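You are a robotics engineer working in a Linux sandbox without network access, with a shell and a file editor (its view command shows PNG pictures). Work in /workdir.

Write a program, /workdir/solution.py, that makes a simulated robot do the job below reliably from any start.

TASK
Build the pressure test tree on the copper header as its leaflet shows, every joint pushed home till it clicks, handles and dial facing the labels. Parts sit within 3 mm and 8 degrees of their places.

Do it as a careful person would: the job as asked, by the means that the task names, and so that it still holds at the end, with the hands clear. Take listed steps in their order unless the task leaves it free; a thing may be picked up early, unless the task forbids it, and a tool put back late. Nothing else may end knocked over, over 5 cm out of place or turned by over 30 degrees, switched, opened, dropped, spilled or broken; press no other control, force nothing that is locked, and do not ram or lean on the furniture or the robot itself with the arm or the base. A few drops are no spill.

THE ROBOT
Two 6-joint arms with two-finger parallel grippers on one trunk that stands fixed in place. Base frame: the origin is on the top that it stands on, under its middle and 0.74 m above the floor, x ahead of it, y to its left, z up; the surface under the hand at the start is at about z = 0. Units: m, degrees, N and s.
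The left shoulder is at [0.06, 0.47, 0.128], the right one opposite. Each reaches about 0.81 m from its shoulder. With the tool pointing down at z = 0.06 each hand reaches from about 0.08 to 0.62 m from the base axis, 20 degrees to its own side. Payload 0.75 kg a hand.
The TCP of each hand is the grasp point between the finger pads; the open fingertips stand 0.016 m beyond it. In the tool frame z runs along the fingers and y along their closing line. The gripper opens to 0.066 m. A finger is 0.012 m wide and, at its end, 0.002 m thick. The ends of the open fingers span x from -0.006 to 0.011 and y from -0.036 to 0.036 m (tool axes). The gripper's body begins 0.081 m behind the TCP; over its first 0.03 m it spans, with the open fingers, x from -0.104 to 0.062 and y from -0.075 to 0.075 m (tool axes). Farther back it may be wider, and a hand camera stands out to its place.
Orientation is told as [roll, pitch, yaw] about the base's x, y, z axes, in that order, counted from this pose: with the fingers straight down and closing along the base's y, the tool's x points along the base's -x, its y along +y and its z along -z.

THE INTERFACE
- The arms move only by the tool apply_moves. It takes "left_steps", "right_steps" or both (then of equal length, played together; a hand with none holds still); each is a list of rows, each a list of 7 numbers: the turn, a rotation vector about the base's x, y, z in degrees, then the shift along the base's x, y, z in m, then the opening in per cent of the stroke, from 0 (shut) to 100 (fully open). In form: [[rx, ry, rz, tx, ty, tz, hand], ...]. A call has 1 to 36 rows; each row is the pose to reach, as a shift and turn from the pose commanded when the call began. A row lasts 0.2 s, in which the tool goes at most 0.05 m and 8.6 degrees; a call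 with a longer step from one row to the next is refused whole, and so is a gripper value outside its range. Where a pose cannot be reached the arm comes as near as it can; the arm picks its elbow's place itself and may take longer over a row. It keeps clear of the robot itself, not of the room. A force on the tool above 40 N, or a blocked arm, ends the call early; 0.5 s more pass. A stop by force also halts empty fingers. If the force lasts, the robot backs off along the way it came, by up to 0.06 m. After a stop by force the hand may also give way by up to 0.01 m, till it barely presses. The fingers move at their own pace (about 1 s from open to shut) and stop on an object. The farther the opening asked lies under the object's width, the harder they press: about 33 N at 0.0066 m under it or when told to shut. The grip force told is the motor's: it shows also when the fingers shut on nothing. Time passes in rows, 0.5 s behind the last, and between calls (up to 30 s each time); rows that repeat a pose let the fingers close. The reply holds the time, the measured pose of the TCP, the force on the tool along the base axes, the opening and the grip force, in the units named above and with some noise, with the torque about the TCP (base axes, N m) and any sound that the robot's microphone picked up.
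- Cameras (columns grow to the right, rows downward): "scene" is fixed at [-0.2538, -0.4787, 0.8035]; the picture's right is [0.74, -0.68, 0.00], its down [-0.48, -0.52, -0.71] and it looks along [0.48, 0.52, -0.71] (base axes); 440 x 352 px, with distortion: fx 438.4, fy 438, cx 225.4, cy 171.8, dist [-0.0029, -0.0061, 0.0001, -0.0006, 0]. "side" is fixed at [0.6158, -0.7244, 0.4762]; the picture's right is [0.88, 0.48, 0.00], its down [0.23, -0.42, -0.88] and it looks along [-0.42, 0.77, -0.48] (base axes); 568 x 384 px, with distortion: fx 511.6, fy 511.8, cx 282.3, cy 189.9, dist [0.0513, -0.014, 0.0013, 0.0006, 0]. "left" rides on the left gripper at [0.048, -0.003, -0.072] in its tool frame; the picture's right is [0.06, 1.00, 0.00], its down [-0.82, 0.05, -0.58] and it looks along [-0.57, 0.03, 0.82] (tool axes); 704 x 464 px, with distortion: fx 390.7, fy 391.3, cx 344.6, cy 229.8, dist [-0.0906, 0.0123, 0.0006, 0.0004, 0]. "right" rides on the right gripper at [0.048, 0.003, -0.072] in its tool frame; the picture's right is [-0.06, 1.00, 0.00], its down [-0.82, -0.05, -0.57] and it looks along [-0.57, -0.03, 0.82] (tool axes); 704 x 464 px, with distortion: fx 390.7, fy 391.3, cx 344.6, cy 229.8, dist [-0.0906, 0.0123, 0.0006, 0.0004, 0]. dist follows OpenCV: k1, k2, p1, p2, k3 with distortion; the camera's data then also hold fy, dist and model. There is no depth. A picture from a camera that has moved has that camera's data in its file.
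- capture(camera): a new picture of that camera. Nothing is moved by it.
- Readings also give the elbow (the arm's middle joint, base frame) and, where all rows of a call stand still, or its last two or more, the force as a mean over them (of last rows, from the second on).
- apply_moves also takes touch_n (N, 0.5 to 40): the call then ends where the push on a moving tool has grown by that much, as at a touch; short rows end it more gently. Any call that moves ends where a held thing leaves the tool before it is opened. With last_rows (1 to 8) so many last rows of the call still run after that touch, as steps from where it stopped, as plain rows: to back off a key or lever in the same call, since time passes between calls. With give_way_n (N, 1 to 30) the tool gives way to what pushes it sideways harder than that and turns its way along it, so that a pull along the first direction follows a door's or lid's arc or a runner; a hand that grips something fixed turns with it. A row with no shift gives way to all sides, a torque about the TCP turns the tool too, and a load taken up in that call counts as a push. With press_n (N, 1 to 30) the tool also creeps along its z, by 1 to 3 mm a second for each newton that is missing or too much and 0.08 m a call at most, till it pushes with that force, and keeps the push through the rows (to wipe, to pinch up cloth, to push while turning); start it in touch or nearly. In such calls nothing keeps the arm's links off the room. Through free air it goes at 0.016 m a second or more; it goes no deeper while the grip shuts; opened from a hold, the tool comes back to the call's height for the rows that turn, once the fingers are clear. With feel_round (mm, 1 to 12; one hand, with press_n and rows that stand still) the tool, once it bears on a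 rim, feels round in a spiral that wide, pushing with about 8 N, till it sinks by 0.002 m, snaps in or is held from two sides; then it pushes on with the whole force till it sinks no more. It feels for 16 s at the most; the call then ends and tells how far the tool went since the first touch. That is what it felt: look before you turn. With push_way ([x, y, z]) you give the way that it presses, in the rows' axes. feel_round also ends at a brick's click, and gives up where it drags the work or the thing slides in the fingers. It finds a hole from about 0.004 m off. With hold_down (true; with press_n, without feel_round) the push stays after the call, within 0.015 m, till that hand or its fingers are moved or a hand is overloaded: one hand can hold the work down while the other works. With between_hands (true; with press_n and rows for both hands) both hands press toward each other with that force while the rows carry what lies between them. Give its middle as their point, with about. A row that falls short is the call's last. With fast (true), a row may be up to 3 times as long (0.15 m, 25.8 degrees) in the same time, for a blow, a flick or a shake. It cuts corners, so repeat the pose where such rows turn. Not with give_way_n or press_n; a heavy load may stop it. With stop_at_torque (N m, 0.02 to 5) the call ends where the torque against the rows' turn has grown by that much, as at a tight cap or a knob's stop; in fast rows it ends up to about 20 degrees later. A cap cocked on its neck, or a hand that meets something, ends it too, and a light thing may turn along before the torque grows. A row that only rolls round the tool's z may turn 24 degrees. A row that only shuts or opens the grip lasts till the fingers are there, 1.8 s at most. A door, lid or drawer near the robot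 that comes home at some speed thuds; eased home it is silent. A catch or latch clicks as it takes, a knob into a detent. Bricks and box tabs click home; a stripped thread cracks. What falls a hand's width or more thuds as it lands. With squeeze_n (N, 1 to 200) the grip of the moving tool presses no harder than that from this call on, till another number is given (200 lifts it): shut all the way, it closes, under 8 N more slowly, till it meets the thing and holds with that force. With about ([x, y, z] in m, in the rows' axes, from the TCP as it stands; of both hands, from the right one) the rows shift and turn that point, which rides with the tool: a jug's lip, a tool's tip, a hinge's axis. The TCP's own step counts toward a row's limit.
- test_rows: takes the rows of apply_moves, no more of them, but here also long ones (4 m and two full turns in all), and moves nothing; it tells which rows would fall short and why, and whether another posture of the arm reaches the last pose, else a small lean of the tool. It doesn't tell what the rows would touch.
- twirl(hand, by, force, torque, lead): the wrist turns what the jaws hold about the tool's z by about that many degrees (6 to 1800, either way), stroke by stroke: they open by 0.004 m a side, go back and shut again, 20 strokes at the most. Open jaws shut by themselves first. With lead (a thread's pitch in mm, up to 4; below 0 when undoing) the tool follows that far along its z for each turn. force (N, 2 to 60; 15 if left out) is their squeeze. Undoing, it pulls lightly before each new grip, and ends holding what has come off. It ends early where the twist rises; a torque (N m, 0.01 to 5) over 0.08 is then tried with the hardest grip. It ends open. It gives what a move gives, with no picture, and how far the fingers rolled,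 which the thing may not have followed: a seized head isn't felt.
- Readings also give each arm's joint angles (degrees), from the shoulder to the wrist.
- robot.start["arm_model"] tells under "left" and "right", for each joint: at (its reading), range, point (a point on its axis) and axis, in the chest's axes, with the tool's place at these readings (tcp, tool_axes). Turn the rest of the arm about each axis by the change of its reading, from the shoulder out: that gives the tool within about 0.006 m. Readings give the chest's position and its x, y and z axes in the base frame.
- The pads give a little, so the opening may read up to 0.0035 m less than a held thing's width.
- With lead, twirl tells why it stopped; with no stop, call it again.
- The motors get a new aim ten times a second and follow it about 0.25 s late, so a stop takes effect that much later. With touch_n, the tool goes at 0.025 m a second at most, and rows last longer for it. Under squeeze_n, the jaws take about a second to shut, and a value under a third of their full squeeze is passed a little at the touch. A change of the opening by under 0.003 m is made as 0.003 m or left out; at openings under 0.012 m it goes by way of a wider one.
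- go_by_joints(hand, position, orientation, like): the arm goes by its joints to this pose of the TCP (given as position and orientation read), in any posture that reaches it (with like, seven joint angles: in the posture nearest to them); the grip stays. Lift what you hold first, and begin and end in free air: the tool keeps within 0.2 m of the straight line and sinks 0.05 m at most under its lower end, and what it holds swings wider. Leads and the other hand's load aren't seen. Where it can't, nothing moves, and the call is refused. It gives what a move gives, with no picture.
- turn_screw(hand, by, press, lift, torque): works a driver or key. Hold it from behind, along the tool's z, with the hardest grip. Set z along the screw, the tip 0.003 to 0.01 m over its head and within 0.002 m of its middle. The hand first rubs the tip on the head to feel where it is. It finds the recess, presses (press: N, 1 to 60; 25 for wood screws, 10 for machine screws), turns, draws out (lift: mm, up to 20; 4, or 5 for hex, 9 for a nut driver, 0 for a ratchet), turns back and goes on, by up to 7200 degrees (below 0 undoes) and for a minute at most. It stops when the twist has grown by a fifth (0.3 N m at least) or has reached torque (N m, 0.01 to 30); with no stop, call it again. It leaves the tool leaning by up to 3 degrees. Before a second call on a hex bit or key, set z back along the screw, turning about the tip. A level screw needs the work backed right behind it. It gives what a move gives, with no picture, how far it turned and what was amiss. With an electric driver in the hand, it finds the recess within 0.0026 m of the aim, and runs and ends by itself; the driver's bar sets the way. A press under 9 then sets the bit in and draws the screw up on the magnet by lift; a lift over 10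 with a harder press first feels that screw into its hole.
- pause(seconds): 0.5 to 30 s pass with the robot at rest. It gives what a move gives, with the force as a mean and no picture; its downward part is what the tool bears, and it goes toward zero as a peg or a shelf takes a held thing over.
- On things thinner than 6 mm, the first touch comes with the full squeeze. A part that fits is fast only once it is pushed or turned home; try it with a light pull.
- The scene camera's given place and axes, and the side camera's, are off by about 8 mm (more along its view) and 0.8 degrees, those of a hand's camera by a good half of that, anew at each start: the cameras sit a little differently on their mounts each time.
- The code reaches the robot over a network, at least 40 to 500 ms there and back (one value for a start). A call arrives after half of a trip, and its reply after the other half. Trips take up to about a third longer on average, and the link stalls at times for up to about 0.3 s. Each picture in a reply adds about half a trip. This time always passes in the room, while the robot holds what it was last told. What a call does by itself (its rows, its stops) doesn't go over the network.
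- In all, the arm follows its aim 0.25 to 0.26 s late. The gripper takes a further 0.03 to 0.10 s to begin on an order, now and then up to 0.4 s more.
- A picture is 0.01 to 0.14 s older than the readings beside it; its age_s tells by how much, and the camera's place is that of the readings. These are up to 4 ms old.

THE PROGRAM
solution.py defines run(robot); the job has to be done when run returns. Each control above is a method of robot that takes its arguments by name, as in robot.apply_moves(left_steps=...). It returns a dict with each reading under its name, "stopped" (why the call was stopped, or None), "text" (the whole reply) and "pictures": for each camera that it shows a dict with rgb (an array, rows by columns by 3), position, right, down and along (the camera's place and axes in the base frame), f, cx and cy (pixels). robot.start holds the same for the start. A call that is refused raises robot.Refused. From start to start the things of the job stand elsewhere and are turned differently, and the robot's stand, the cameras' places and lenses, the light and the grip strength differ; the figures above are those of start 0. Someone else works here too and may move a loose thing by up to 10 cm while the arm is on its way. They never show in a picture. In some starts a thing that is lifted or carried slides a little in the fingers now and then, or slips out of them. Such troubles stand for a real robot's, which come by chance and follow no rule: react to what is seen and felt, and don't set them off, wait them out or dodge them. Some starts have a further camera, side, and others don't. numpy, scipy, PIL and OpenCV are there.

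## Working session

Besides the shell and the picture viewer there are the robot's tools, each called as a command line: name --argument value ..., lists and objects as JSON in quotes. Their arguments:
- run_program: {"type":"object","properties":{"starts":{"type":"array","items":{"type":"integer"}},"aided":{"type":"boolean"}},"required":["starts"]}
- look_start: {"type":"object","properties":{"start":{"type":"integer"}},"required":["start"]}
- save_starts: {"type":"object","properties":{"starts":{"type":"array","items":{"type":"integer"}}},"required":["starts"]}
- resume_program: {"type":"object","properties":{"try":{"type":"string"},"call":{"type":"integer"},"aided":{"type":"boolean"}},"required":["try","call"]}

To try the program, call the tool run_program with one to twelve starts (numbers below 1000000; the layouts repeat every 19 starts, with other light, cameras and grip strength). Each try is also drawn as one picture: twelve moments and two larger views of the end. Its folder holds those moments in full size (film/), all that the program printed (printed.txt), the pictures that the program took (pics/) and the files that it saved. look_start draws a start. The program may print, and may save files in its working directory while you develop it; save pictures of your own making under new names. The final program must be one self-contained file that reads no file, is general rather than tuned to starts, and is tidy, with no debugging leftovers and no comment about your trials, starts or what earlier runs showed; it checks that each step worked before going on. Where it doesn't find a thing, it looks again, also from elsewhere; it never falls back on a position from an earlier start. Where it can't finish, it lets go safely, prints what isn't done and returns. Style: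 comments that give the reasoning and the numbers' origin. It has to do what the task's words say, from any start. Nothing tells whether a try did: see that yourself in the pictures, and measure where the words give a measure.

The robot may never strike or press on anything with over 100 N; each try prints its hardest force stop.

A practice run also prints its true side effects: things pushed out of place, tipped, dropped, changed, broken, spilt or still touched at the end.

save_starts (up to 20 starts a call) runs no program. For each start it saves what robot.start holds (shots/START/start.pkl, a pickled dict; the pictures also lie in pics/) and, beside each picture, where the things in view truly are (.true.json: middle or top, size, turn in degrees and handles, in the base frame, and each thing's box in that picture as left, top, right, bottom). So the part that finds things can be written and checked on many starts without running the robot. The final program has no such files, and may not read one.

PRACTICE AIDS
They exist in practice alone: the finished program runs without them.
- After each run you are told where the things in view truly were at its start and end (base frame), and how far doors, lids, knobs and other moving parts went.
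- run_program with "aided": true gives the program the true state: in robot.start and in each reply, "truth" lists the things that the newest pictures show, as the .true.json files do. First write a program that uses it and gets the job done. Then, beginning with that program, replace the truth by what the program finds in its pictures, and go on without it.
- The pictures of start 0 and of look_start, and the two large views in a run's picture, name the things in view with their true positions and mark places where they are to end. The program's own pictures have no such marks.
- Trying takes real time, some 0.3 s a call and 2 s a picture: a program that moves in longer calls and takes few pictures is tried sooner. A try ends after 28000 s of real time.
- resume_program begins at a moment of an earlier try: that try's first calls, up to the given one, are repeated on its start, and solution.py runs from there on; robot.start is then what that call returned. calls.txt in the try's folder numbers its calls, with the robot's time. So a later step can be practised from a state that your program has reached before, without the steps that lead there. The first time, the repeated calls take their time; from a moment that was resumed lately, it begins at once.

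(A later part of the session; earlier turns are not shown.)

```bash
cd /workdir; ls; wc -l dev/src/*; cat tmp/ed.py; cat dev/build.sh; cat dev/final.py
```

```text
dev
pics
runs
shots
solution.py
start0
tmp
   126 dev/src/10_base.py
   231 dev/src/20_shapes.py
   101 dev/src/25_parts.py
   241 dev/src/30_vision.py
   296 dev/src/40_arm.py
    83 dev/src/50_calibrate.py
   195 dev/src/60_search.py
   209 dev/src/65_plan.py
   195 dev/src/70_job.py
   488 dev/src/80_work.py
  2165 total
def sub(f,a,b,n=1):
    p='/workdir/dev/src/'+f;s=open(p).read();assert s.count(a)>=1,(f,a);open(p,'w').write(s.replace(a,b,n))
#!/bin/sh
cd /workdir/dev && cat src/*.py > tree.py && python -m py_compile tree.py
import sys
out=[l for l in open('/workdir/dev/tree.py') if not l.lstrip().startswith('note(') and not l.rstrip().endswith('# DEV')]
s=''.join(out);compile(s,'x','exec');open(sys.argv[1] if len(sys.argv)>1 else '/workdir/dev/clean.py','w').write(s)
```

```bash
cd /workdir; cat dev/src/80_work.py
```

```text
# ---------------------------------------------------------------------------------------------------------- the job

FACING = 3 * DEG                                    # of the 8 allowed; the push may turn a part by 2 more
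RIM = JOINT_DEPTH * MM                              # how high over its place a part is as it meets its socket
ENTERED = RIM - 4.5 * MM                            # any lower, it is past the socket's chamfer
# A valve's proper end meets the seal 13 mm over its place and clicks from 6 mm; its other end just slides on.
SLID_ON = 4 * MM
NEARLY = 4 * MM                                     # a part that bears this near its seal will not tip when let go
DRAG = 20 * MM
TIGHT = 2.5                                         # a pick costs this much with about two clearances at their least


def grip_height(held):
    """The height on a held part's axis that lies between the pads."""
    return (inv(held) @ [GRIP_SPOT, 0, 6 * MM, 1])[Z]


def note(*words):  # DEV
    pass  # DEV
# DEV
# DEV
class Job(Bench):
    def place(self, part):
        """Where the part belongs."""
        return self.header @ shift(0, SOCKET_SIDE[part.stack] * SOCKET_SPACING * MM, part.kind.mouth - RIM)

    def yaw(self, part):
        turned = inv(self.header) @ part.pose
        return np.arctan2(turned[Y, X], turned[X, X])

    def height(self, part):
        return (part.pose - self.place(part))[Z, 3]

    def in_socket(self, part):
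        return (part.pose is not None and norm((part.pose - self.place(part))[:2, 3]) < 6 * MM
                and abs(self.height(part)) < ENTERED and part.pose[Z, Z] > np.cos(13 * DEG))

    # ---- measuring

    def sight(self, views, part, guess, turns, shifts):
        """How well close pictures show the part about where it is guessed, and its pose there, or None."""
        others = self.scenery(part)
        pose, _, found, length = fit_outline(views, part.shape, guess, trust(guess, turns, shifts, part.kind.middle),
                                             others, (10, 8, 6, 4, 3, 3))
        score = found * np.sqrt(match(views, part.shape, pose, others)[0]) * (length > 15)
        note("  sight", part.name, travel(guess, pose), found, length, score)
        return score, pose if score > 0.3 else None

    def check_bench(self, view, part):
        """Measures a loose part anew, and those beside it: someone may have moved them."""
        for other in self.parts:
            if (other is not part and other.pose is not None and not other.seated and view.shows(other.middle())
                    and norm(other.middle() - part.middle()) < 0.1
                    and match([view], other.shape, other.pose, self.scenery(other))[1] > 0.6):
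                _, pose = self.sight([view], other, other.pose, 2 * DEG, 2 * MM)
                other.pose = other.pose if pose is None else pose
        part.lose()
        _, part.pose = self.sight([view], part, part.last_pose, 3 * DEG, np.array([4, 4, 2]) * MM)

    def check_socket(self, view, part):
        """Measures a part that should stand in its socket. Its height was felt, and shows poorly from above."""
        part.lose()
        _, part.pose = self.sight([view], part, part.last_pose, np.array([2, 2, 12]) * DEG, np.array([2, 2, 0.7]) * MM)
        part.seated = self.in_socket(part)
        if part.pose is not None:  # DEV
            note("  socket", (part.pose - self.place(part))[:3, 3] / MM, self.yaw(part) / DEG, np.arccos(part.pose[Z, Z]) / DEG)

    def in_hand(self, arm, part, guess, knocked=False):
        """The held part's pose in the tool, as far as a new picture shows it.

        The pads keep it centred, but let it slide and swing between them: by 15 degrees if it catches on a rim.
        """
        view = arm.look(close=part.kind is not PIPE)                # plastic does not mirror, and its ring is thin
        to_camera, others, spot = inv(arm.mount), view.staged(self.scenery(part)), grip_height(guess)
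        pivot = shift(*carry(guess, [[0, 0, spot]])[0])

        def staging(pose):
            return [(part.shape, to_camera @ pose), *others]

        def fit(start, turns=(4, 7, 4), again=2):
            weight = trust(start, np.multiply(turns, DEG), np.array([4, 0.7, 4]) * MM, spot)
            weight[2, :] = weight[:, 2] = 0
            weight[2, 2] = (10 * DEG) ** -2
            pose, _, found, length = fit_outline([view], part.shape, start, weight, (), (12, 9, 6, 4, 3, 3), staging)
            if again and abs(travel(start, pose)[Y]) > 2.5 * DEG:   # one fit gets only part of the way
                return fit(pose, turns, again - 1)
            score = found * np.sqrt(view.colour_match(staging(pose))[0]) * (length > 25)
            return score * length, score, pose

        def moved(swings, slides):
            return [fit(pivot @ turn(Y, swing * DEG) @ inv(pivot) @ guess @ shift(z=slide * MM))
                    for swing, slide in product(swings, slides)]

        kept = fit(guess) if knocked else fit(guess, 1, 0)
        fits = moved([0], (-14, -7, 7, 14)) + moved((-22, -11, 0, 11, 22), [0])
        if max(kept, *fits, key=first)[1] < 0.45:
            fits += moved((-40, -20, 20, 40), (-10, 0, 10))
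        # A part seldom moves in the fingers, so it takes a clearly longer match of outlines to say that it has.
        best = max(fits, key=first)
        _, score, pose = best if best[0] > 1.15 * kept[0] else kept
        note("  in hand", travel(guess, pose), score, best[0] / (kept[0] + 1e-9))
        return pose if score > 0.28 else guess

    def view_socket(self, part):
        """The part's pose in its socket, or None. Pictures from several sides show how high it stands."""
        place, views = self.place(part), []
        for arm in sorted(self.arms, key=lambda arm: norm((arm.tool - place)[:3, 3])):
            if len(views) < 3:
                views += self.look_around(arm, carry(place, on_axis(15, part.kind.length / MM)), 4)
        guesses = [shift(z=height) @ place @ turn(Z, yaw) for yaw in (around(30) if part.kind.keyed else [0])
                   for height in ([0] if part.home else np.arange(0, RIM, 6 * MM))]
        if not views:
            return None
        guesses.sort(key=lambda guess: -match(views, part.shape, guess, self.scenery(part))[0])
        return max((self.sight(views, part, guess, np.array([4, 4, 15]) * DEG, np.array([3, 3, 5]) * MM)
                    for guess in guesses[:6]), key=first)[1]

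    def find_in_socket(self, part):
        part.pose = self.view_socket(part)
        part.seated = self.in_socket(part)
        if part.seated and part.kind is VALVE and self.height(part) < SLID_ON:
            part.pose, part.seated, part.either_end = part.pose @ VALVE.end_for_end, False, False

    def search(self, part):
        """Looks for a part with new pictures: where it last was, then all over the bench, then from nearer by."""
        last, rounds = part.last_pose, [(BENCH, (0.24, 0.36), 18), (BENCH, (0.18, 0.26), 30)]
        if last is not None:
            rounds.insert(0, (BENCH[norm((BENCH - part.middle(last))[:, :2], axis=1) < 0.17], (0.24, 0.33), 6))
        for points, distances, most in rounds:
            if last is not None and norm((last - self.place(part))[:2, 3]) < 30 * MM and last[Z, 3] > 30 * MM:
                self.find_in_socket(part)
            if part.pose is None:
                self.find_parts(self.survey(points, distances, most), [part])
                if part.kind is VALVE and part.pose is not None and last is not None:
                    if part.pose[:3, Z] @ last[:3, Z] < 0:      # its ends look alike: they are told as before
                        part.pose = part.pose @ VALVE.end_for_end
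            if part.pose is not None:
                return
        raise Stuck(f"the {part.name} was not found")

    # ---- handling

    def back_off(self, arm, opening, tool):
        """Lets go and draws back along the fingers, to the stand-off from this pose."""
        arm.set_opening(opening)
        arm.close_in(tool @ shift(z=-STAND_OFF), -tool[:3, Z], (40,), tries=1, watch=False)

    def lift(self, arm, height):
        arm.close_in(shift(z=height) @ arm.tool, UP, (20,), tries=1, watch=False)

    def draw_out(self, arm, part, depth, opening):
        """Draws the held part up out of a hole, or lets go of it if it jams; tells whether it came.

        The shoulder starts late, by its play, which tilts the tool, and a part jams at 2 degrees. So each step aims
        only 4 mm above where the tool has got to.
        """
        start = arm.tool
        for _ in range(25):
            risen = (arm.tool - start)[Z, 3]
            if risen > depth:
                return True
            if arm.close_in(shift(z=risen + 4 * MM) @ start, UP, (), tries=1):
                break
            note("  drawn", travel(start, arm.tool), arm.reading("wrist_force"))
        part.lose()
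        self.back_off(arm, opening, arm.tool)
        return False

    def take(self, part, pick, measure):
        """Comes to the part, measuring it twice on the way, and shuts the fingers on it; tells whether they hold it."""
        arm, planned, spot = pick.arm, pick.pose @ pick.grasp, [[0, 0, pick.grasp[Z, 3]]]
        arm.set_opening(STROKE)
        if not self.go(arm, arm.joints_for(planned @ shift(z=-STAND_OFF))):
            part.missed.append(planned)
            return False
        for short, stations, tries in ((30 * MM, (14,), 1), (0, (19, 11, 6, 3), 4)):
            measure(arm.look(), part)
            if part.pose is None:
                break
            if not part.kind.keyed:
                part.pose = part.pose @ turn(Z, -gap(pick.pose, part.pose)[Z])
            # The tool keeps the planned turn, for which its clearances were reckoned.
            moved = (carry(part.pose, spot) - carry(pick.pose, spot))[0]
            if norm(moved) > 7 * MM or norm(gap(pick.pose, part.pose)[:3]) > 12 * DEG:
                break
            arm.set_opening(pick.opening)
            if arm.close_in(shift(*moved) @ planned @ shift(z=-short), planned[:3, Z], stations, tries):
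                part.bumps += 1
                note("  touched", arm.reading("wrist_force"), travel(shift(*moved) @ planned, arm.tool))
                break
        else:
            note("  at grasp", travel(shift(*moved) @ planned, arm.tool), arm.reading("wrist_force"))
            arm.set_opening(0)
            note("  grip", arm.opening / MM, pick.width / MM)
            if abs(arm.opening + 1.7 * MM - pick.width) < 4 * MM:       # the pads give by about 1.7 mm
                return True
        part.missed.append(planned)
        self.back_off(arm, max(arm.asked_opening, pick.opening), planned)
        return False

    def pick_up(self, part, pick):
        """Takes the part off the bench; gives its pose in the tool, or None."""
        note("pick", part.name, pick.arm.hand, pick.cost, pick.grasp[:3, 3] / MM, np.arccos(-pick.grasp[Z, Z]) / DEG, pick.arm.joints_for(pick.pose @ pick.grasp) / DEG)
        part.pose = pick.pose
        if not self.take(part, pick, self.check_bench):
            return None
        held, depth = inv(pick.arm.tool) @ part.pose, RIM * (abs(part.pose[Z, Z]) > 0.9)
        if depth and not self.draw_out(pick.arm, part, depth, pick.opening):
            return None
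        self.lift(pick.arm, LIFT - depth)
        return shift(y=-carry(held, [[0, 0, grip_height(held)]])[0, Y]) @ held     # the fingers have centred it

    def plan(self, part, pose, early=False):
        """The best pick that leads straight to the socket, and the best of any: in the part's turn, or early."""
        pose = settled(part, pose)
        built = [] if early else [other for other in self.parts[:self.parts.index(part)] if not other.home]
        stacks = [(other.shape, self.place(other), False, 0) for other in built]
        picks = [plan_pick(arm, part, pose, self.place(part), self.obstacles(arm, part, *built) + stacks)
                 for arm in self.arms]
        return [best_of(column) for column in zip(*picks)]

    def think_again(self, part, deed):
        """No plan was found. The part may have been measured wrong, so it is looked for anew, twice at most."""
        part.dead_ends += 1
        if part.dead_ends > 2:
            raise Stuck(f"no hand can {deed} the {part.name}")
        note("THINK AGAIN", deed)
        part.lose()

    def touch(self, part, point, stroke):
        """Cost, tool pose and arm of the best way to make a stroke with the shut fingertips."""
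        plans = [(*plan_touch(arm, part, point, stroke, self.obstacles(arm, part)), arm) for arm in self.arms]
        return min(plans, key=first)

    def drag(self, part):
        """Draws a part that no hand can get round a little way into the open, with the shut fingertips on its top."""
        skin, others, options = carry(part.pose, part.shape.skin), self.scenery(part), []
        spots = carry(part.pose, np.outer([0.2, 0.5, 0.8], UP) * part.kind.length) + UP * 0.1
        spots[:, Z] -= [part.shape.cast(spot, -part.pose[Z:Z + 1, :3])[0][0] for spot in carry(inv(part.pose), spots)]
        for strokes, stroke in product((1, 2.5), turn(Z, around(45))[:, :3, X] * DRAG):
            free = all(shape.distance(carry(inv(pose), skin + stroke)).min() > 0 for shape, pose in others)
            pick = free and self.plan(part, shift(*strokes * stroke) @ part.pose, early=True)[1]
            for spot in spots[np.isfinite(spots[:, Z])] if pick else ():
                cost, tool, arm = self.touch(part, spot, stroke)
                options.append((pick.cost + cost + strokes + norm(spot - part.middle()) / DRAG, tool, arm, stroke))
        cost, tool, arm, stroke = min(options, key=first, default=[np.inf] * 4)
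        if cost == np.inf:
            return self.think_again(part, "get at")
        note("drag", arm.hand, cost, stroke / MM, np.arccos(-tool[Z, Z]) / DEG)
        part.missed.append(tool)
        arm.set_opening(0)
        if self.go(arm, arm.joints_for(shift(z=LIFT) @ tool)):
            arm.close_in(tool, -UP, (28, 18, 10, 4))
            arm.play(np.zeros((4, 6)), press_n=3, push_way=[0, 0, -1])
            note("  on top", travel(tool, arm.tool), arm.reading("wrist_force"))
            arm.play(np.outer(np.linspace(0.1, 1, 10), np.r_[0, 0, 0, 1.2 * stroke]), press_n=2, push_way=[0, 0, -1])
            note("  dragged", travel(tool, arm.tool), arm.reading("wrist_force"))
            self.lift(arm, LIFT)
            part.lose()

    def set_aside(self, part):
        """Moves a part into the open beforehand, if the stacks that come before it would bar the way to it."""
        for _ in range(6):
            if part.pose is None:
                self.search(part)
            later = self.plan(part, part.pose)[1]
            if later and later.cost < TIGHT:
                return
            now = self.plan(part, part.pose, early=True)[1]
            if later and (not now or later.cost < now.cost + 1):
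                return
            if not now:
                self.drag(part)
            elif (held := self.pick_up(part, now)) is not None:
                self.lay_down(part, now, self.in_hand(now.arm, part, held))

    def bring(self, part):
        """Picks the part up and sets it loosely into its socket, or else down where that can be done from."""
        direct, any_pick = self.plan(part, part.pose)
        pick = direct or any_pick
        if pick is None or part.bumps >= 3 and abs(part.pose[Z, Z]) < 0.7:      # it lies against something unseen
            part.bumps = 0
            return self.drag(part)
        arm, held, seat, tries = pick.arm, self.pick_up(part, pick), None, 0
        if held is None:
            return
        for _ in range(10):
            if not arm.holding or tries == 3:       # more would only drag at the stack
                break
            seen = self.in_hand(arm, part, held, knocked=tries > 0)
            moved, held = travel(held, seen), seen
            part.pose = arm.tool @ held
            if seat is None or norm(moved[:3]) > 6 * DEG or norm(moved[3:]) > 6 * MM:
                seat = plan_seat(arm, part, held, pick.opening, self.place(part), self.obstacles(arm, part))
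                if seat is None:
                    break
                if not self.carry_to(arm, part, held, shift(z=LIFT) @ seat):
                    seat = None
                continue
            bears = self.insert(arm, part, held, seat)
            height, tries = self.height(part), tries + 1
            if not arm.holding:
                break
            if part.kind is VALVE and height < SLID_ON and not bears:
                note("reversed")
                part.either_end, held, seat = False, held @ VALVE.end_for_end, None
            elif bears and height < part.kind.play + NEARLY and self.in_socket(part):
                part.pose = shift(z=height - part.kind.play) @ seat if part.kind is VALVE else seat
                self.back_off(arm, pick.opening, arm.tool)
                arm.set_opening(STROKE)
                return self.check_socket(arm.look(), part)
            if not self.draw_out(arm, part, RIM - height, pick.opening):
                return
            self.lift(arm, LIFT + part.kind.play - max(RIM, height))
        self.lay_down(part, pick, held)

    def carry_to(self, arm, part, held, pose):
        return self.move(arm, arm.joints_for(pose @ inv(held)), carry(held, part.shape.skin[::3]), [part])

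    def insert(self, arm, part, held, seat):
        """Lowers the held part into its socket in small steps, short of the click; tells whether it came to bear."""
        home, felt = shift(z=-part.kind.play) @ seat @ inv(held), False
        arm.close_in(shift(z=RIM + 2 * MM) @ home, -UP, (16, 10, 6, 3))
        bearing = 4.5 + np.clip(arm.load, 0, 3)                     # the joints' friction reads as up to 3 N
        log = [travel(home, arm.tool)[3:] / MM, arm.load]  # DEV
        for _ in range(20):
            part.pose = arm.tool @ held
            height = self.height(part)
            if height < (SLID_ON if part.kind is VALVE else -5 * MM) or not arm.holding or self.link.clicked:
                break
            if arm.load < bearing:
                arm.close_in(shift(z=height - (3.5 if height > 6 * MM else 2) * MM) @ home, -UP, (), tries=1)
            elif part.kind.play + NEARLY < height < RIM + 8 * MM and not felt:      # on the rim, or cocked in the mouth
                arm.play(np.zeros((3, 6)), press_n=6, feel_round=5 if height > ENTERED else 2, push_way=[0, 0, -1])
                felt = True
                log.append("felt")  # DEV
            else:
                break
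            log.append("%.1f/%.0f" % (travel(home, arm.tool)[5] / MM, arm.load))  # DEV
        note("  insert", *log, travel(home, arm.tool), arm.reading("wrist_force"))
        return arm.load >= bearing or self.link.clicked

    def lay_down(self, part, pick, held):
        """Lays the held part on a free spot, if possible on one from which a hand can take it to its socket.

        Failing that, it goes back to where it was taken from.
        """
        arm, opening, choices = pick.arm, pick.opening, []
        poses = rest_choices(arm, part, held, opening, self.obstacles(arm, part), self.random) if arm.holding else []
        for pose in poses[:40]:
            direct, any_pick = self.plan(part, pose)
            choices.append((direct.cost if direct else 10 + (any_pick.cost if any_pick else 10), pose))
            if len(choices) >= 4 and min(choices, key=first)[0] < 0.2 * len(choices):      # ever less choosy
                break
        note("  spots", *(cost for cost, _ in choices))
        for _, pose in [*sorted(choices, key=first)[:5], (0, pick.pose @ pick.grasp @ held)]:
            if arm.holding and self.carry_to(arm, part, held, shift(z=LIFT) @ pose):
                arm.close_in(shift(z=-3 * MM) @ pose @ inv(held), -UP, (32, 20, 11, 5))     # till it touches
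                note("laid", part.middle(pose) / MM, travel(pose, arm.tool @ held), arm.reading("wrist_force"))
                part.pose = arm.tool @ held
                part.lose()                                         # it may roll
                return self.back_off(arm, opening, arm.tool)
        if arm.holding:
            raise Stuck(f"the {part.name} could not be laid down")
        part.pose, part.either_end = arm.tool @ held, part.kind is VALVE
        part.lose(fallen=True)
        print(f"The {part.name} slipped out of the fingers.")

    def twist(self, part):
        """Turns a seated part toward the labels, by as much as one grip allows."""
        pose = self.place(part) @ turn(Z, self.yaw(part))
        pose = shift(*(part.middle() - part.middle(pose))) @ pose               # upright, where its middle is now
        plans = [plan_twist(arm, part, pose, -self.yaw(part), self.obstacles(arm, part)) for arm in self.arms]
        pick = best_of(pick for pick, _ in plans)
        if pick is None:
            return self.think_again(part, "turn")
        arm, angle = pick.arm, plans[self.arms.index(pick.arm)][1]
        note("twist", part.name, arm.hand, pick.cost, angle / DEG, pick.grasp[:3, 3] / MM, np.arccos(-pick.grasp[Z, Z]) / DEG)
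        if not self.take(part, pick, self.check_socket):
            return
        if part.kind is VALVE:                      # round, so the fingers do not square it
            angle -= gap(pick.pose, part.pose)[Z]
        else:                                       # squared by the fingers, it slides down to its seal
            part.pose = shift(z=part.kind.play) @ self.place(part) @ turn(Z, gap(self.place(part), pick.pose)[Z])
        start, axis = arm.tool, self.place(part)
        arc = axis @ turn(Z, np.linspace(0, angle, 30)) @ inv(axis) @ start
        arm.follow(arm.joints_for(arc), 6 * MM)
        for _ in range(3):
            short = travel(arm.tool, arc[-1])[Z]
            if abs(short) > 0.7 * DEG:
                arm.ramp(travel(arm.tool, axis @ turn(Z, short) @ inv(axis) @ arm.tool))
        note("  twisted", travel(arc[-1], arm.tool), arm.reading("wrist_force"))
        part.pose = part.pose @ turn(Z, angle)
        self.back_off(arm, pick.opening, arm.tool)
        arm.set_opening(STROKE)
        self.check_socket(arm.look(), part)

    def press(self, part):
        """Pushes a seated part home with the shut fingertips, after a last look at how it faces."""
        end = [[0, 0, part.kind.length]]
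        top = carry(shift(z=self.height(part)) @ self.place(part), end)[0]
        stroke = max(self.height(part), part.kind.play) + part.kind.hollow
        _, tool, arm = self.touch(part, top, -UP * stroke)
        if tool is None:
            return self.think_again(part, "press")
        note("press", arm.hand, np.arccos(-tool[Z, Z]) / DEG)
        part.missed.append(tool)
        arm.set_opening(STROKE)
        if not self.go(arm, arm.joints_for(shift(z=LIFT) @ tool)):
            return
        self.check_socket(arm.look(), part)
        if not part.seated or part.kind.keyed and abs(self.yaw(part)) > FACING + DEG:
            return
        # A loose part may lean by 5 degrees. The fingers go to where its top is, and then bring that onto the axis.
        tool = shift(*(carry(part.pose, end)[0] - top)) @ tool
        arm.set_opening(0)
        arm.close_in(shift(z=2 * MM - 0.6 * part.kind.hollow) @ tool, -UP, (28, 18, 10, 4))
        note("  over top", travel(tool, arm.tool), arm.reading("wrist_force"))
        part.home = arm.push_down(FINGERTIP - UP * part.kind.hollow / 2, top, min(10 * part.pushes, 30))
        part.pushes += 1
        self.lift(arm, LIFT + stroke)
        if part.home:
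            part.pose = self.place(part) @ turn(Z, self.yaw(part))
        else:
            part.lose()

    def square_up(self, valve):
        """Push fits swivel, so setting a part into a valve may have turned it: it is measured again and turned back.

        This comes before that part is pushed home, after which the two would only turn together.
        """
        for _ in range(4):
            known, valve.pose = valve.pose, self.view_socket(valve)
            if not self.in_socket(valve):
                valve.pose = known
            elif abs(self.yaw(valve)) < FACING + 1.5 * DEG:
                return
            else:
                self.twist(valve)
            valve.pose, valve.seated = valve.last_pose if valve.pose is None else valve.pose, True
        print(f"The {valve.name} could not be seen to face the labels.")

    def fit(self, part):
        """Goes on with a part, always by what was last seen of it, till it has clicked home."""
        self.link.clicked = False
        for _ in range(30):
            if part.home:
                return
            if part.pose is None:
                self.search(part)
            elif not part.seated:
                self.bring(part)
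            elif part.kind.keyed and abs(self.yaw(part)) > FACING:
                self.twist(part)
            else:
                for valve in self.parts:
                    if valve.kind is VALVE and valve.home and valve.stack == part.stack:
                        self.square_up(valve)
                self.press(part)
        raise Stuck(f"the {part.name} would not go home")

    def prepare(self):
        views = self.calibrate()
        self.find_fixtures(views)
        self.find_parts(views, self.parts)
        self.centre_block()

    def let_go(self, arm):
        """Lowers whatever the hand still holds till it touches, lets it go and parks."""
        if arm.holding:
            arm.ramp(np.r_[0, 0, 0, 0, 0, -arm.tool[Z, 3]], touch_n=8)
            self.back_off(arm, min(arm.opening + 12 * MM, STROKE), arm.tool)
        self.park(arm)


def run(robot):
    job = Job(robot)
    try:
        job.prepare()
        for part in job.parts:
            job.set_aside(part)
        for part in job.parts:
            job.fit(part)
        print("All nine parts have clicked home.")
    except Exception as reason:                     # whatever has ended the job, the hands still let go and leave
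        print(f"Stopped: {reason}. Not done: {', '.join(part.name for part in job.parts if not part.home)}.")
    for arm in job.arms:
        job.let_go(arm)
```

```bash
cd /workdir; cat dev/src/60_search.py dev/src/70_job.py
```

```text
# ----------------------------------------------------------------------------------------------------------- search

MAP_CORNER, MAP_STEP, MAP_SIZE = np.array([0, -0.6]), 3 * MM, (210, 420)
MAP_PLACES = np.c_[np.c_[tuple(grid(*map(np.arange, MAP_SIZE)))] * MAP_STEP + MAP_CORNER, np.zeros(np.prod(MAP_SIZE))]


def top_view(views, height, material):
    """The bench from above: the chance of a material at a height. A top at that height shows in all pictures and a
    side face only in some, so the lower third of the pictures decides."""
    places = MAP_PLACES + [0, 0, height]
    layers = np.full((len(views), len(places)), np.inf, "f4")
    for layer, view in zip(layers, views):
        shown = view.shows(places, 0.5)
        columns, rows = view.lens.project(carry(inv(view.camera), places[shown])).round().astype(int).T
        layer[shown] = material((tone(view.light[rows, columns]) - view.wood)[:, 0])
    count = np.isfinite(layers).sum(0)
    return np.where(count, np.sort(layers, 0)[count // 3, np.arange(len(places))], 0).reshape(MAP_SIZE)


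# Both go by warmth beside the bench's: pine has 0.25, brass and copper over 0.6, paper -0.5.
def pine(warmth):
    return np.interp(warmth, [-0.1, 0.3, 0.5, 0.7], [0, 1, 1, 0.5])


def paper(warmth):
    return np.interp(warmth, [-0.35, -0.15], [1, 0])


def find_border(top, corners, heading, skew):
    """The level pose at which a top view has its material to the left of a line of corners (mm) and not to the right,
    and how far that holds (0 to 1)."""
    corners = np.c_[corners, np.zeros(len(corners))] * MM
    probes = []
    for a, b in zip(corners, corners[1:]):
        left, n = np.cross([0, 0, 1], b - a) / norm(b - a), int(norm(b - a) / (25 * MM)) + 1
        line = a + np.outer((np.arange(n) + 0.5) / n, b - a)
        probes.append(line[:, None] + np.outer([14, 6, 2, -2, -6, -14], left) * MM)
    probes, best = np.concatenate(probes).reshape(-1, 3), shift(0.3, 0.03) @ turn(Z, heading)
    for spans, counts in (((0.26, 0.5, skew), (87, 167, 5)), ((8 * MM, 8 * MM, skew / 2), (17, 17, 17))):
        x, y, yaw = grid(*(np.unique(np.linspace(-span, span, n)) for span, n in zip(spans, counts)))
        poses, scores = shift(x, y) @ best @ turn(Z, yaw), []
        for some in np.array_split(poses, 20):
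            cells = ((carry(some, probes)[..., 1::-1] - MAP_CORNER[::-1]) / MAP_STEP).astype("f4")
            values = cv2.remap(top, cells, None, cv2.INTER_LINEAR).reshape(len(some), -1, 2, 3).mean((1, 3))
            scores.append(values[:, 0] - values[:, 1])
        scores = np.concatenate(scores)
        best = poses[scores.argmax()]
    return best, scores.max()


def rectangle(shape):
    (x0, y0, _), (x1, y1, _) = shape.bounds[[0, -1]] / MM
    return [(x0, y0), (x1, y0), (x1, y1), (x0, y1), (x0, y0)]


def probe(view, maps, materials, wanted, seen):
    """For each row of points in the camera's axes, the share that shows one of the materials (or, unwanted, none).

    A third of the unwanted points may show it, as those that lie before or behind the part do.
    """
    index = np.clip(view.lens.project(seen) + 1, 0, view.lens.size - 1).astype(int) // 2
    share = sum(maps[material][index[..., 1], index[..., 0]].mean(-1) for material in materials) / 255
    return share if wanted else np.minimum(1.5 * (1 - share), 1)


def guess_poses(view, maps, part):
    """The likeliest poses of a part in one picture, with their scores.

    Each way in which it can rest is tried at every heading, wherever the colour of its first probes shows.
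    """
    (colour,), keys, _ = part.probes[0]
    rows, columns = np.nonzero(cv2.blur(maps[colour], (2, 2)) > 127)
    if not len(rows):
        return []
    to_camera, kept = inv(view.camera), []
    for rests in part.kind.rests:
        found = []
        for rest in rests:
            turned = turn(Z, around(12)) @ rest
            key = carry(turned, keys).mean(1)
            seeds = view.on_level(2 * np.c_[columns, rows], key[0, Z])
            seeds = seeds[(norm(seeds - view.camera[:3, 3], axis=1) < 0.45) & (seeds[:, X] < 0.6)]
            seeds = seeds[np.unique((seeds[:, :2] // (4 * MM)) @ [1000, 1], return_index=True)[1]]
            seed, yaw = grid(np.arange(len(seeds)), np.arange(len(turned)))
            scores, seen = np.ones(len(seed)), carry(to_camera, seeds).astype("f4")
            for materials, points, wanted in part.probes[::-1]:
                offsets = ((carry(turned, points) - key[:, None]) @ to_camera[:3, :3].T).astype("f4")
                share = probe(view, maps, materials, wanted, seen[seed, None] + offsets[yaw])
                seed, yaw, scores = (a[share > 0.2] for a in (seed, yaw, scores * abs(share) ** (1 / len(part.probes))))
            found += [(scores[i], shift(*(seeds[seed[i]] - key[yaw[i]])) @ turned[yaw[i]])
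                      for i in np.argsort(-scores)[:300]]
        found.sort(key=lambda guess: -guess[0])
        for _ in range(5):
            if found and found[0][0] > 0.35:
                kept.append(found[0])
                again = part.alike(np.array([pose for _, pose in found]), found[0][1])
                found = [guess for guess, same in zip(found, again) if not same]
    return kept


def propped(part, pose, view):
    """The pose, and those that look the same in this picture but lie on or lean against something."""
    middle = part.middle(pose)
    ray = view.camera[:3, 3] - middle
    rise, tilt = grid(np.array([0, 6, 12, 19, 27, 36]) * MM, np.array([0, -15, 15, -30, 30]) * DEG)
    tilts = shift(0 * tilt)
    tilts[:, :3, :3] = Rotation.from_rotvec(np.outer(tilt, np.cross(pose[:3, Z], UP))).as_matrix()
    return shift(*(middle + np.outer(rise, ray / ray[Z])).T) @ tilts @ shift(*-middle) @ pose


def rank_guesses(part, views, maps):
    """Guesses (pose and picture) from all pictures, first those that the other pictures bear out."""
    guesses = [(score, pose, view) for view, own in zip(views, maps) for score, pose in guess_poses(view, own, part)]
    if not guesses:
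        return []
    poses, total, count = np.array([propped(part, *guess[1:]) for guess in guesses]), 0, 1
    for view, own in zip(views, maps):
        shares = [probe(view, own, materials, wanted, carry(inv(view.camera) @ poses, points))
                  for materials, points, wanted in part.probes]
        shown = view.shows(part.middle(poses[:, :1]))
        total, count = total + shown * abs(np.prod(shares, 0)) ** (1 / len(shares)), count + shown
    ranks = np.array([guess[:1] for guess in guesses]) * (0.2 + total / count)
    ranks[:, 1:] *= 0.85                            # most things lie flat on the bench
    return [(poses[i, ranks[i].argmax()], guesses[i][2]) for i in np.argsort(-ranks.max(1))]


def views_of(point, views, given, count):
    """The given view, and others that show the point from directions as different as may be."""
    def direction(view):
        return (point - view.camera[:3, 3]) / norm(point - view.camera[:3, 3])

    showing, chosen = [view for view in views if view.shows(point) and view is not given], [given]
    while showing and len(chosen) < count:
        apart = [min(norm(direction(view) - direction(other)) for other in chosen)
                 - 2 * norm(point - view.camera[:3, 3]) for view in showing]
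        chosen.append(showing.pop(int(np.argmax(apart))))
    return chosen


def match(views, shape, pose, others):
    """How well the colours in the pictures suit the shape at this pose, and how much of it they show."""
    matches, shares = np.transpose([view.colour_match(view.staged([(shape, pose), *others])) for view in views])
    return matches @ shares / (shares.sum() + 1e-9), shares.sum()


def rests_freely(part, pose, others):
    """Whether a part could be there: on or near the bench, and not inside anything. The block has holes for pipes."""
    skin = carry(pose, part.shape.skin)
    standing = part.kind is PIPE and pose[Z, Z] > 0.9
    return -5 * MM < skin[:, Z].min() < 70 * MM and all(
        shape.distance(carry(inv(at), skin)).min() > -(3 if shape is LEAFLET else 7) * MM
        for shape, at in others if not (standing and shape is PIPE_BLOCK))


def mark_down(views, pose):
    """A pipe's pose, told with the end as its lower that has the dark depth mark near it."""
    dips = np.zeros(2)
    for view, end in product(views, (0, 1)):
        to_camera = inv(view.camera) @ (pose @ PIPE.end_for_end if end else pose)
        eye = inv(to_camera)[:2, 3]
        line = np.c_[np.tile(8 * MM * eye / norm(eye), (33, 1)), (JOINT_DEPTH + np.linspace(-6, 6, 33)) * MM]
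        if view.shows(carry(pose, on_axis(15, 57))).all():
            brightness = tone(view.sample(view.lens.project(carry(to_camera, line))[None])[0])[:, 2]
            dips[end] += (np.minimum(brightness[:-12], brightness[12:]) - brightness[6:-6]).max()
    return pose @ PIPE.end_for_end if dips[1] > dips[0] else pose


def find_part(part, views, maps, others, enough, hints=()):
    """The part's pose, or None. A guess from one picture counts only as far as outline and colours fit in several."""
    def fit(some, start, wider=()):
        weight = trust(start, 9 * DEG, 6 * MM, part.kind.middle)
        return fit_outline(some, part.shape, start, weight, others, (*wider, 10, 7, 5, 3, 3))

    best, tried = None, []
    hinted = [(pose, view) for pose in hints for view in [view for view in views if view.shows(part.middle(pose))][:1]]
    for guess, view in hinted + rank_guesses(part, views, maps):
        if len(tried) >= 40 or enough > 0.65:
            break
        if sum(part.alike(guess, other) for other in tried) >= 2:
            continue
        tried.append(guess)
        pose, _, found, _ = fit([view], guess)
        if found < 0.4:                             # the colours may have placed it 10 mm off
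            pose, _, found, _ = fit([view], guess, (20, 15))
        if found < 0.4:
            continue
        several = views_of(part.middle(pose), views, view, 4)
        pose, _, found, _ = fit(several, pose)
        colours, shown = match(several, part.shape, pose, others)
        score = found * np.sqrt(colours) * min(1, shown / 1.5)
        if score > enough and rests_freely(part, pose, others):
            best, enough = pose, score
    return mark_down(views, best) if best is not None and part.kind is PIPE and abs(best[Z, Z]) < 0.9 else best


# -------------------------------------------------------------------------------------------------------- the bench

# Where the bench has not been surveyed, the hands keep over all that can stand on it (pipes: 72 mm), and before a
# leaflet that is taken to run along its whole far side, from 0.4 m on. Both reach from y = 0 to the right.
UNSEEN_PARTS = Shape(300).box((-200, 800), (-1800, 0), (-10, 85), WOOD)
UNSEEN_LEAFLET = Shape(300).hull([(400 + x, y, z) for x, z in ((0, 0), LEAFLET_TOP, (400, 0), (400, LEAFLET_TOP[1]))
                                  for y in (-1800, 0)], WHITE)
# The bench ends at stud walls. The left one is 0.63 m from the header, and no nearer than the left arm's foot allows.
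SIDE_WALL = Shape(300).box((-400, 900), (0, 200), (0, 900), WOOD)
BACK_WALL = Shape(300).box((690, 900), (-900, 900), (0, 900), WOOD)
# To the right lies the next job. Its round trim plate is nearest; this is the room that it takes, from the header.
NEXT_JOB = Shape(20).lathe([(0, 0, STEEL), (87, 0, STEEL), (87, 34, STEEL), (0, 34)], at=(-15, -480, 0)).box(
    (105, 155), (-545, -430), (0, 38), STEEL)
PARKED_ARM = Shape(100).box((-60, 390), (-80, 80), (240, 600), BLACK)
PARKING = {"left": shift(0.27, 0.45, 0.27), "right": shift(0.27, -0.47, 0.27)}
HEADER_MARKS = np.c_[tuple(grid([-48, 0], [-85, -42, 0, 42, 85], [35]))] * MM
BENCH = np.c_[tuple(grid(np.arange(0.05, 0.56, 0.02), np.arange(-0.5, 0.51, 0.02), [0.015]))]


class Bench:
    """What is known of the bench, and how the arms get about on it and look at it."""

    def __init__(self, robot):
        self.link = Link(robot)
        self.arms = [Arm(self.link, hand) for hand in HANDS]
        self.parts = parts_in_order()
        self.fixtures = {"trunk": (TRUNK, np.eye(4))}
        self.bounds = [(UNSEEN_PARTS, shift(y=0.9)), (UNSEEN_LEAFLET, shift(y=0.9)), (SIDE_WALL, shift(y=0.575)),
                       (BACK_WALL, np.eye(4))]
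        self.doubt = 30 * MM                        # how far from its reading a hand may be, till it is calibrated
        self.header = None
        self.random = np.random.default_rng(0)

    def scenery(self, *but):
        """Shapes and poses of all that is known to show in pictures."""
        return [*self.fixtures.values(),
                *((part.shape, part.pose) for part in self.parts if part.pose is not None and part not in but)]

    def obstacles(self, arm, *but):
        parked = (PARKED_ARM, shift(y=PARKING[self.other(arm).hand][Y, 3]))
        loose = [NEXT_JOB, *(part.shape for part in self.parts if not part.seated)]
        known = [(shape, pose, shape in loose, self.doubt + 8 * MM * (shape in (LEAFLET, TRUNK)))
                 for shape, pose in [*self.scenery(*but), *self.bounds, parked]]
        return known + [(part.shape, part.last_pose, True, 15 * MM) for part in self.parts
                        if part.pose is None and part.about_there and part not in but]

    # ---- getting about

    def other(self, arm):
        return self.arms[self.arms[0] is arm]

    def park(self, arm):
        """Before its own shoulder, out of the other arm's way."""
        joints = arm.joints_for(PARKING[arm.hand] @ FINGERS_DOWN)
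        return abs(arm.joints - joints).max() < 8 * DEG or self.move(arm, joints)

    def move(self, arm, goal, load=None, but=()):
        """Takes the arm through free air to these joints; tells whether it got there."""
        path = find_path(arm, goal, self.obstacles(arm, *but), load, self.random)
        return path is not None and arm.follow(path, 30 * MM if load is None else 20 * MM)

    def go(self, arm, goal, **options):
        return self.park(self.other(arm)) and self.move(arm, goal, **options)

    # ---- looking

    def viewpoints(self, arm, points, distances, most_lean):
        """Chance postures in which the arm's camera looks at some of the points, and which of them each one sees."""
        n, draw = 3000, self.random.uniform
        tool = pointing(draw(-np.pi, np.pi, n), draw(0, most_lean, n)) @ turn(Z, draw(-np.pi, np.pi, n))
        # The fingers leave the upper part of the picture free, so the aim is a little above its middle.
        aimed = carry(tool @ arm.mount, [[0, -0.15, 1]] * draw(*distances, (n, 1, 1)))[:, 0]
        joints = arm.joints_for(shift(*(self.random.choice(points, n) - aimed).T) @ tool)
        joints = joints[slack(joints) > 8 * DEG][:500]
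        table = clearances(arm, joints, STROKE, self.obstacles(arm))
        joints = joints[(table[:, :SLACK].min(1) > 20 * MM)
                        & (abs(arm.tool_at(joints)[:, Y, 3] - SHOULDER[arm.hand][Y, 3]) < 0.65)]
        camera = arm.tool_at(joints) @ arm.mount
        seen = carry(inv(camera), points)
        sees = arm.in_sight(seen) & (norm(seen, axis=-1) < 1.2 * distances[1])
        return joints, sees, (camera[:, None, Z, 3] - points[:, Z]) / norm(seen, axis=-1)

    def tour(self, stops):
        """Takes a picture at each of the (arm, joints), the nearest next."""
        views = []
        for arm in self.arms:
            left = [joints for owner, joints in stops if owner is arm]
            while left:
                joints = left.pop(int(np.argmin(abs(left - arm.joints).max(1))))
                if self.go(arm, joints):
                    arm.set_opening(STROKE)
                    views.append(arm.look(close=False))
        return views

    def survey(self, points, distances=(0.24, 0.33), most=18):
        """Pictures that together show each of the points twice, from at least 45 degrees above."""
        options = [(arm, joints, sees & (steep > 0.7)) for arm in self.arms
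                   for joints, sees, steep in zip(*self.viewpoints(arm, points, distances, 45 * DEG))]
        sights, wanted, stops = np.array([option[2] for option in options]), np.full(len(points), 2), []
        while options and len(stops) < most and (sights @ wanted).max() > 0.02 * len(points):
            best = (sights @ wanted).argmax()
            stops.append(options[best][:2])
            wanted = np.maximum(wanted - sights[best], 0)
            sights[best] = False
        return self.tour(stops)

    def look_around(self, arm, points, count):
        """Pictures of the points from postures that differ as much as may be."""
        joints, sees, steep = self.viewpoints(arm, points, (0.19, 0.3), 90 * DEG)
        joints = joints[(sees.mean(1) >= 0.8) & (steep.min(1) > 0.4)]
        chosen = list(joints[:1])
        while 0 < len(chosen) < count:
            chosen.append(joints[norm((joints[:, None] - chosen) * [2, 2, 2, 1, 1.5, 0.5], axis=2).min(1).argmax()])
        return self.tour([(arm, posture) for posture in chosen])

    def calibrate(self):
        """Surveys the bench, finds the header and calibrates both arms on it. Gives all the pictures."""
        for arm in self.arms:
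            arm.set_opening(STROKE)
            arm.mind_fingers(arm.look(close=False))
        views = []
        for _ in range(3):
            views += self.survey(BENCH)
            if all(measure_mount(arm, [view for view in views if view.arm is arm][-6:]) for arm in self.arms):
                for view in views:
                    sight_header(view)
                if any(view.header for view in views):
                    break
        else:
            raise Stuck("the header was not found")
        for _ in range(3):
            header, good = calibrate(self.arms, views)
            short = [arm for arm in self.arms if sum(view.arm is arm for view in good) < 11]
            if not short:
                break
            for arm in short:
                fresh = self.look_around(arm, carry(header, HEADER_MARKS), 10)
                for view in fresh:
                    sight_header(view)
                views += fresh
            header, _ = calibrate(self.arms, views)
            for view in views:
                sight_header(view, header)
        self.header, good = calibrate(self.arms, views)
        if min(sum(view.arm is arm for view in good) for arm in self.arms) < 6:
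            raise Stuck("the arms could not be calibrated")
        self.fixtures["header"], self.doubt = (HEADER, self.header), 0
        return views

    def find_fixtures(self, views):
        """Finds the pipes' block and the peg strip, which are screwed down square to the header, and the leaflet."""
        heading, side = np.arctan2(self.header[Y, X], self.header[X, X]), self.header[Y, 3]
        for name, shape in (("block", PIPE_BLOCK), ("strip", PEG_STRIP)):
            top = top_view(views, shape.hulls[0][2][:, Z].max(), pine)
            for known, pose in self.fixtures.values():
                top[known.distance(carry(inv(pose), MAP_PLACES)).reshape(MAP_SIZE) < 12 * MM] = pine(0)
            pose, contrast = find_border(top, rectangle(shape), heading, 0)
            if contrast > 0.12:
                self.fixtures[name] = shape, pose
        # Beyond 0.5 m to the header's right stands another job, which is not surveyed.
        self.bounds[0] = UNSEEN_PARTS, shift(y=side - 0.5)
        self.bounds[2] = SIDE_WALL, shift(y=max(0.575, side + 0.62))
        self.bounds.append((NEXT_JOB, self.header))
        half = LEAFLET_WIDTH / 2
        pose, contrast = find_border(top_view(views, 0, paper), [(25, half), (0, half), (0, -half), (25, -half)],
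                                     heading, 12 * DEG)
        if contrast > 0.5:
            self.fixtures["leaflet"] = LEAFLET, pose
            self.bounds[1] = UNSEEN_LEAFLET, shift(y=side - 0.48)

    def find_parts(self, views, parts):
        """Seeks the parts, first for clear finds, which then hide what lies behind them, then for weaker ones."""
        for enough in (0.55, 0.35):
            missing = [part for part in parts if part.pose is None]
            maps = [view.material_maps() * ~view.hidden(self.scenery()) for view in views if missing]
            for part in missing:
                hints = [] if part.last_pose is None else [part.last_pose]
                if part.kind is PIPE and "block" in self.fixtures:
                    hints.extend(self.fixtures["block"][1] @ BLOCK_HOLES)
                part.pose = find_part(part, views, maps, self.scenery(), enough, hints)

    def centre_block(self):
        """Three pipes in a row of its holes tell the block's place better than its faint edges do. The strip, whose
        ends are as faint, is in line with it."""
        pipes = [part.pose[:3, 3] for part in self.parts if part.kind is PIPE and part.pose is not None]
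        if "block" in self.fixtures and len(pipes) == 3:
            pose = self.fixtures["block"][1]
            x, y, _ = carry(inv(pose), pipes).T
            if np.ptp(y) < 8 * MM:
                pose = pose @ shift(x.mean(), y.mean() - np.sign(y.mean()) * BLOCK_HOLES[0, Y, 3])
                self.fixtures["block"] = PIPE_BLOCK, pose
                if "strip" in self.fixtures:
                    self.fixtures["strip"] = PEG_STRIP, pose @ shift(y=(inv(pose) @ self.fixtures["strip"][1])[Y, 3])
```

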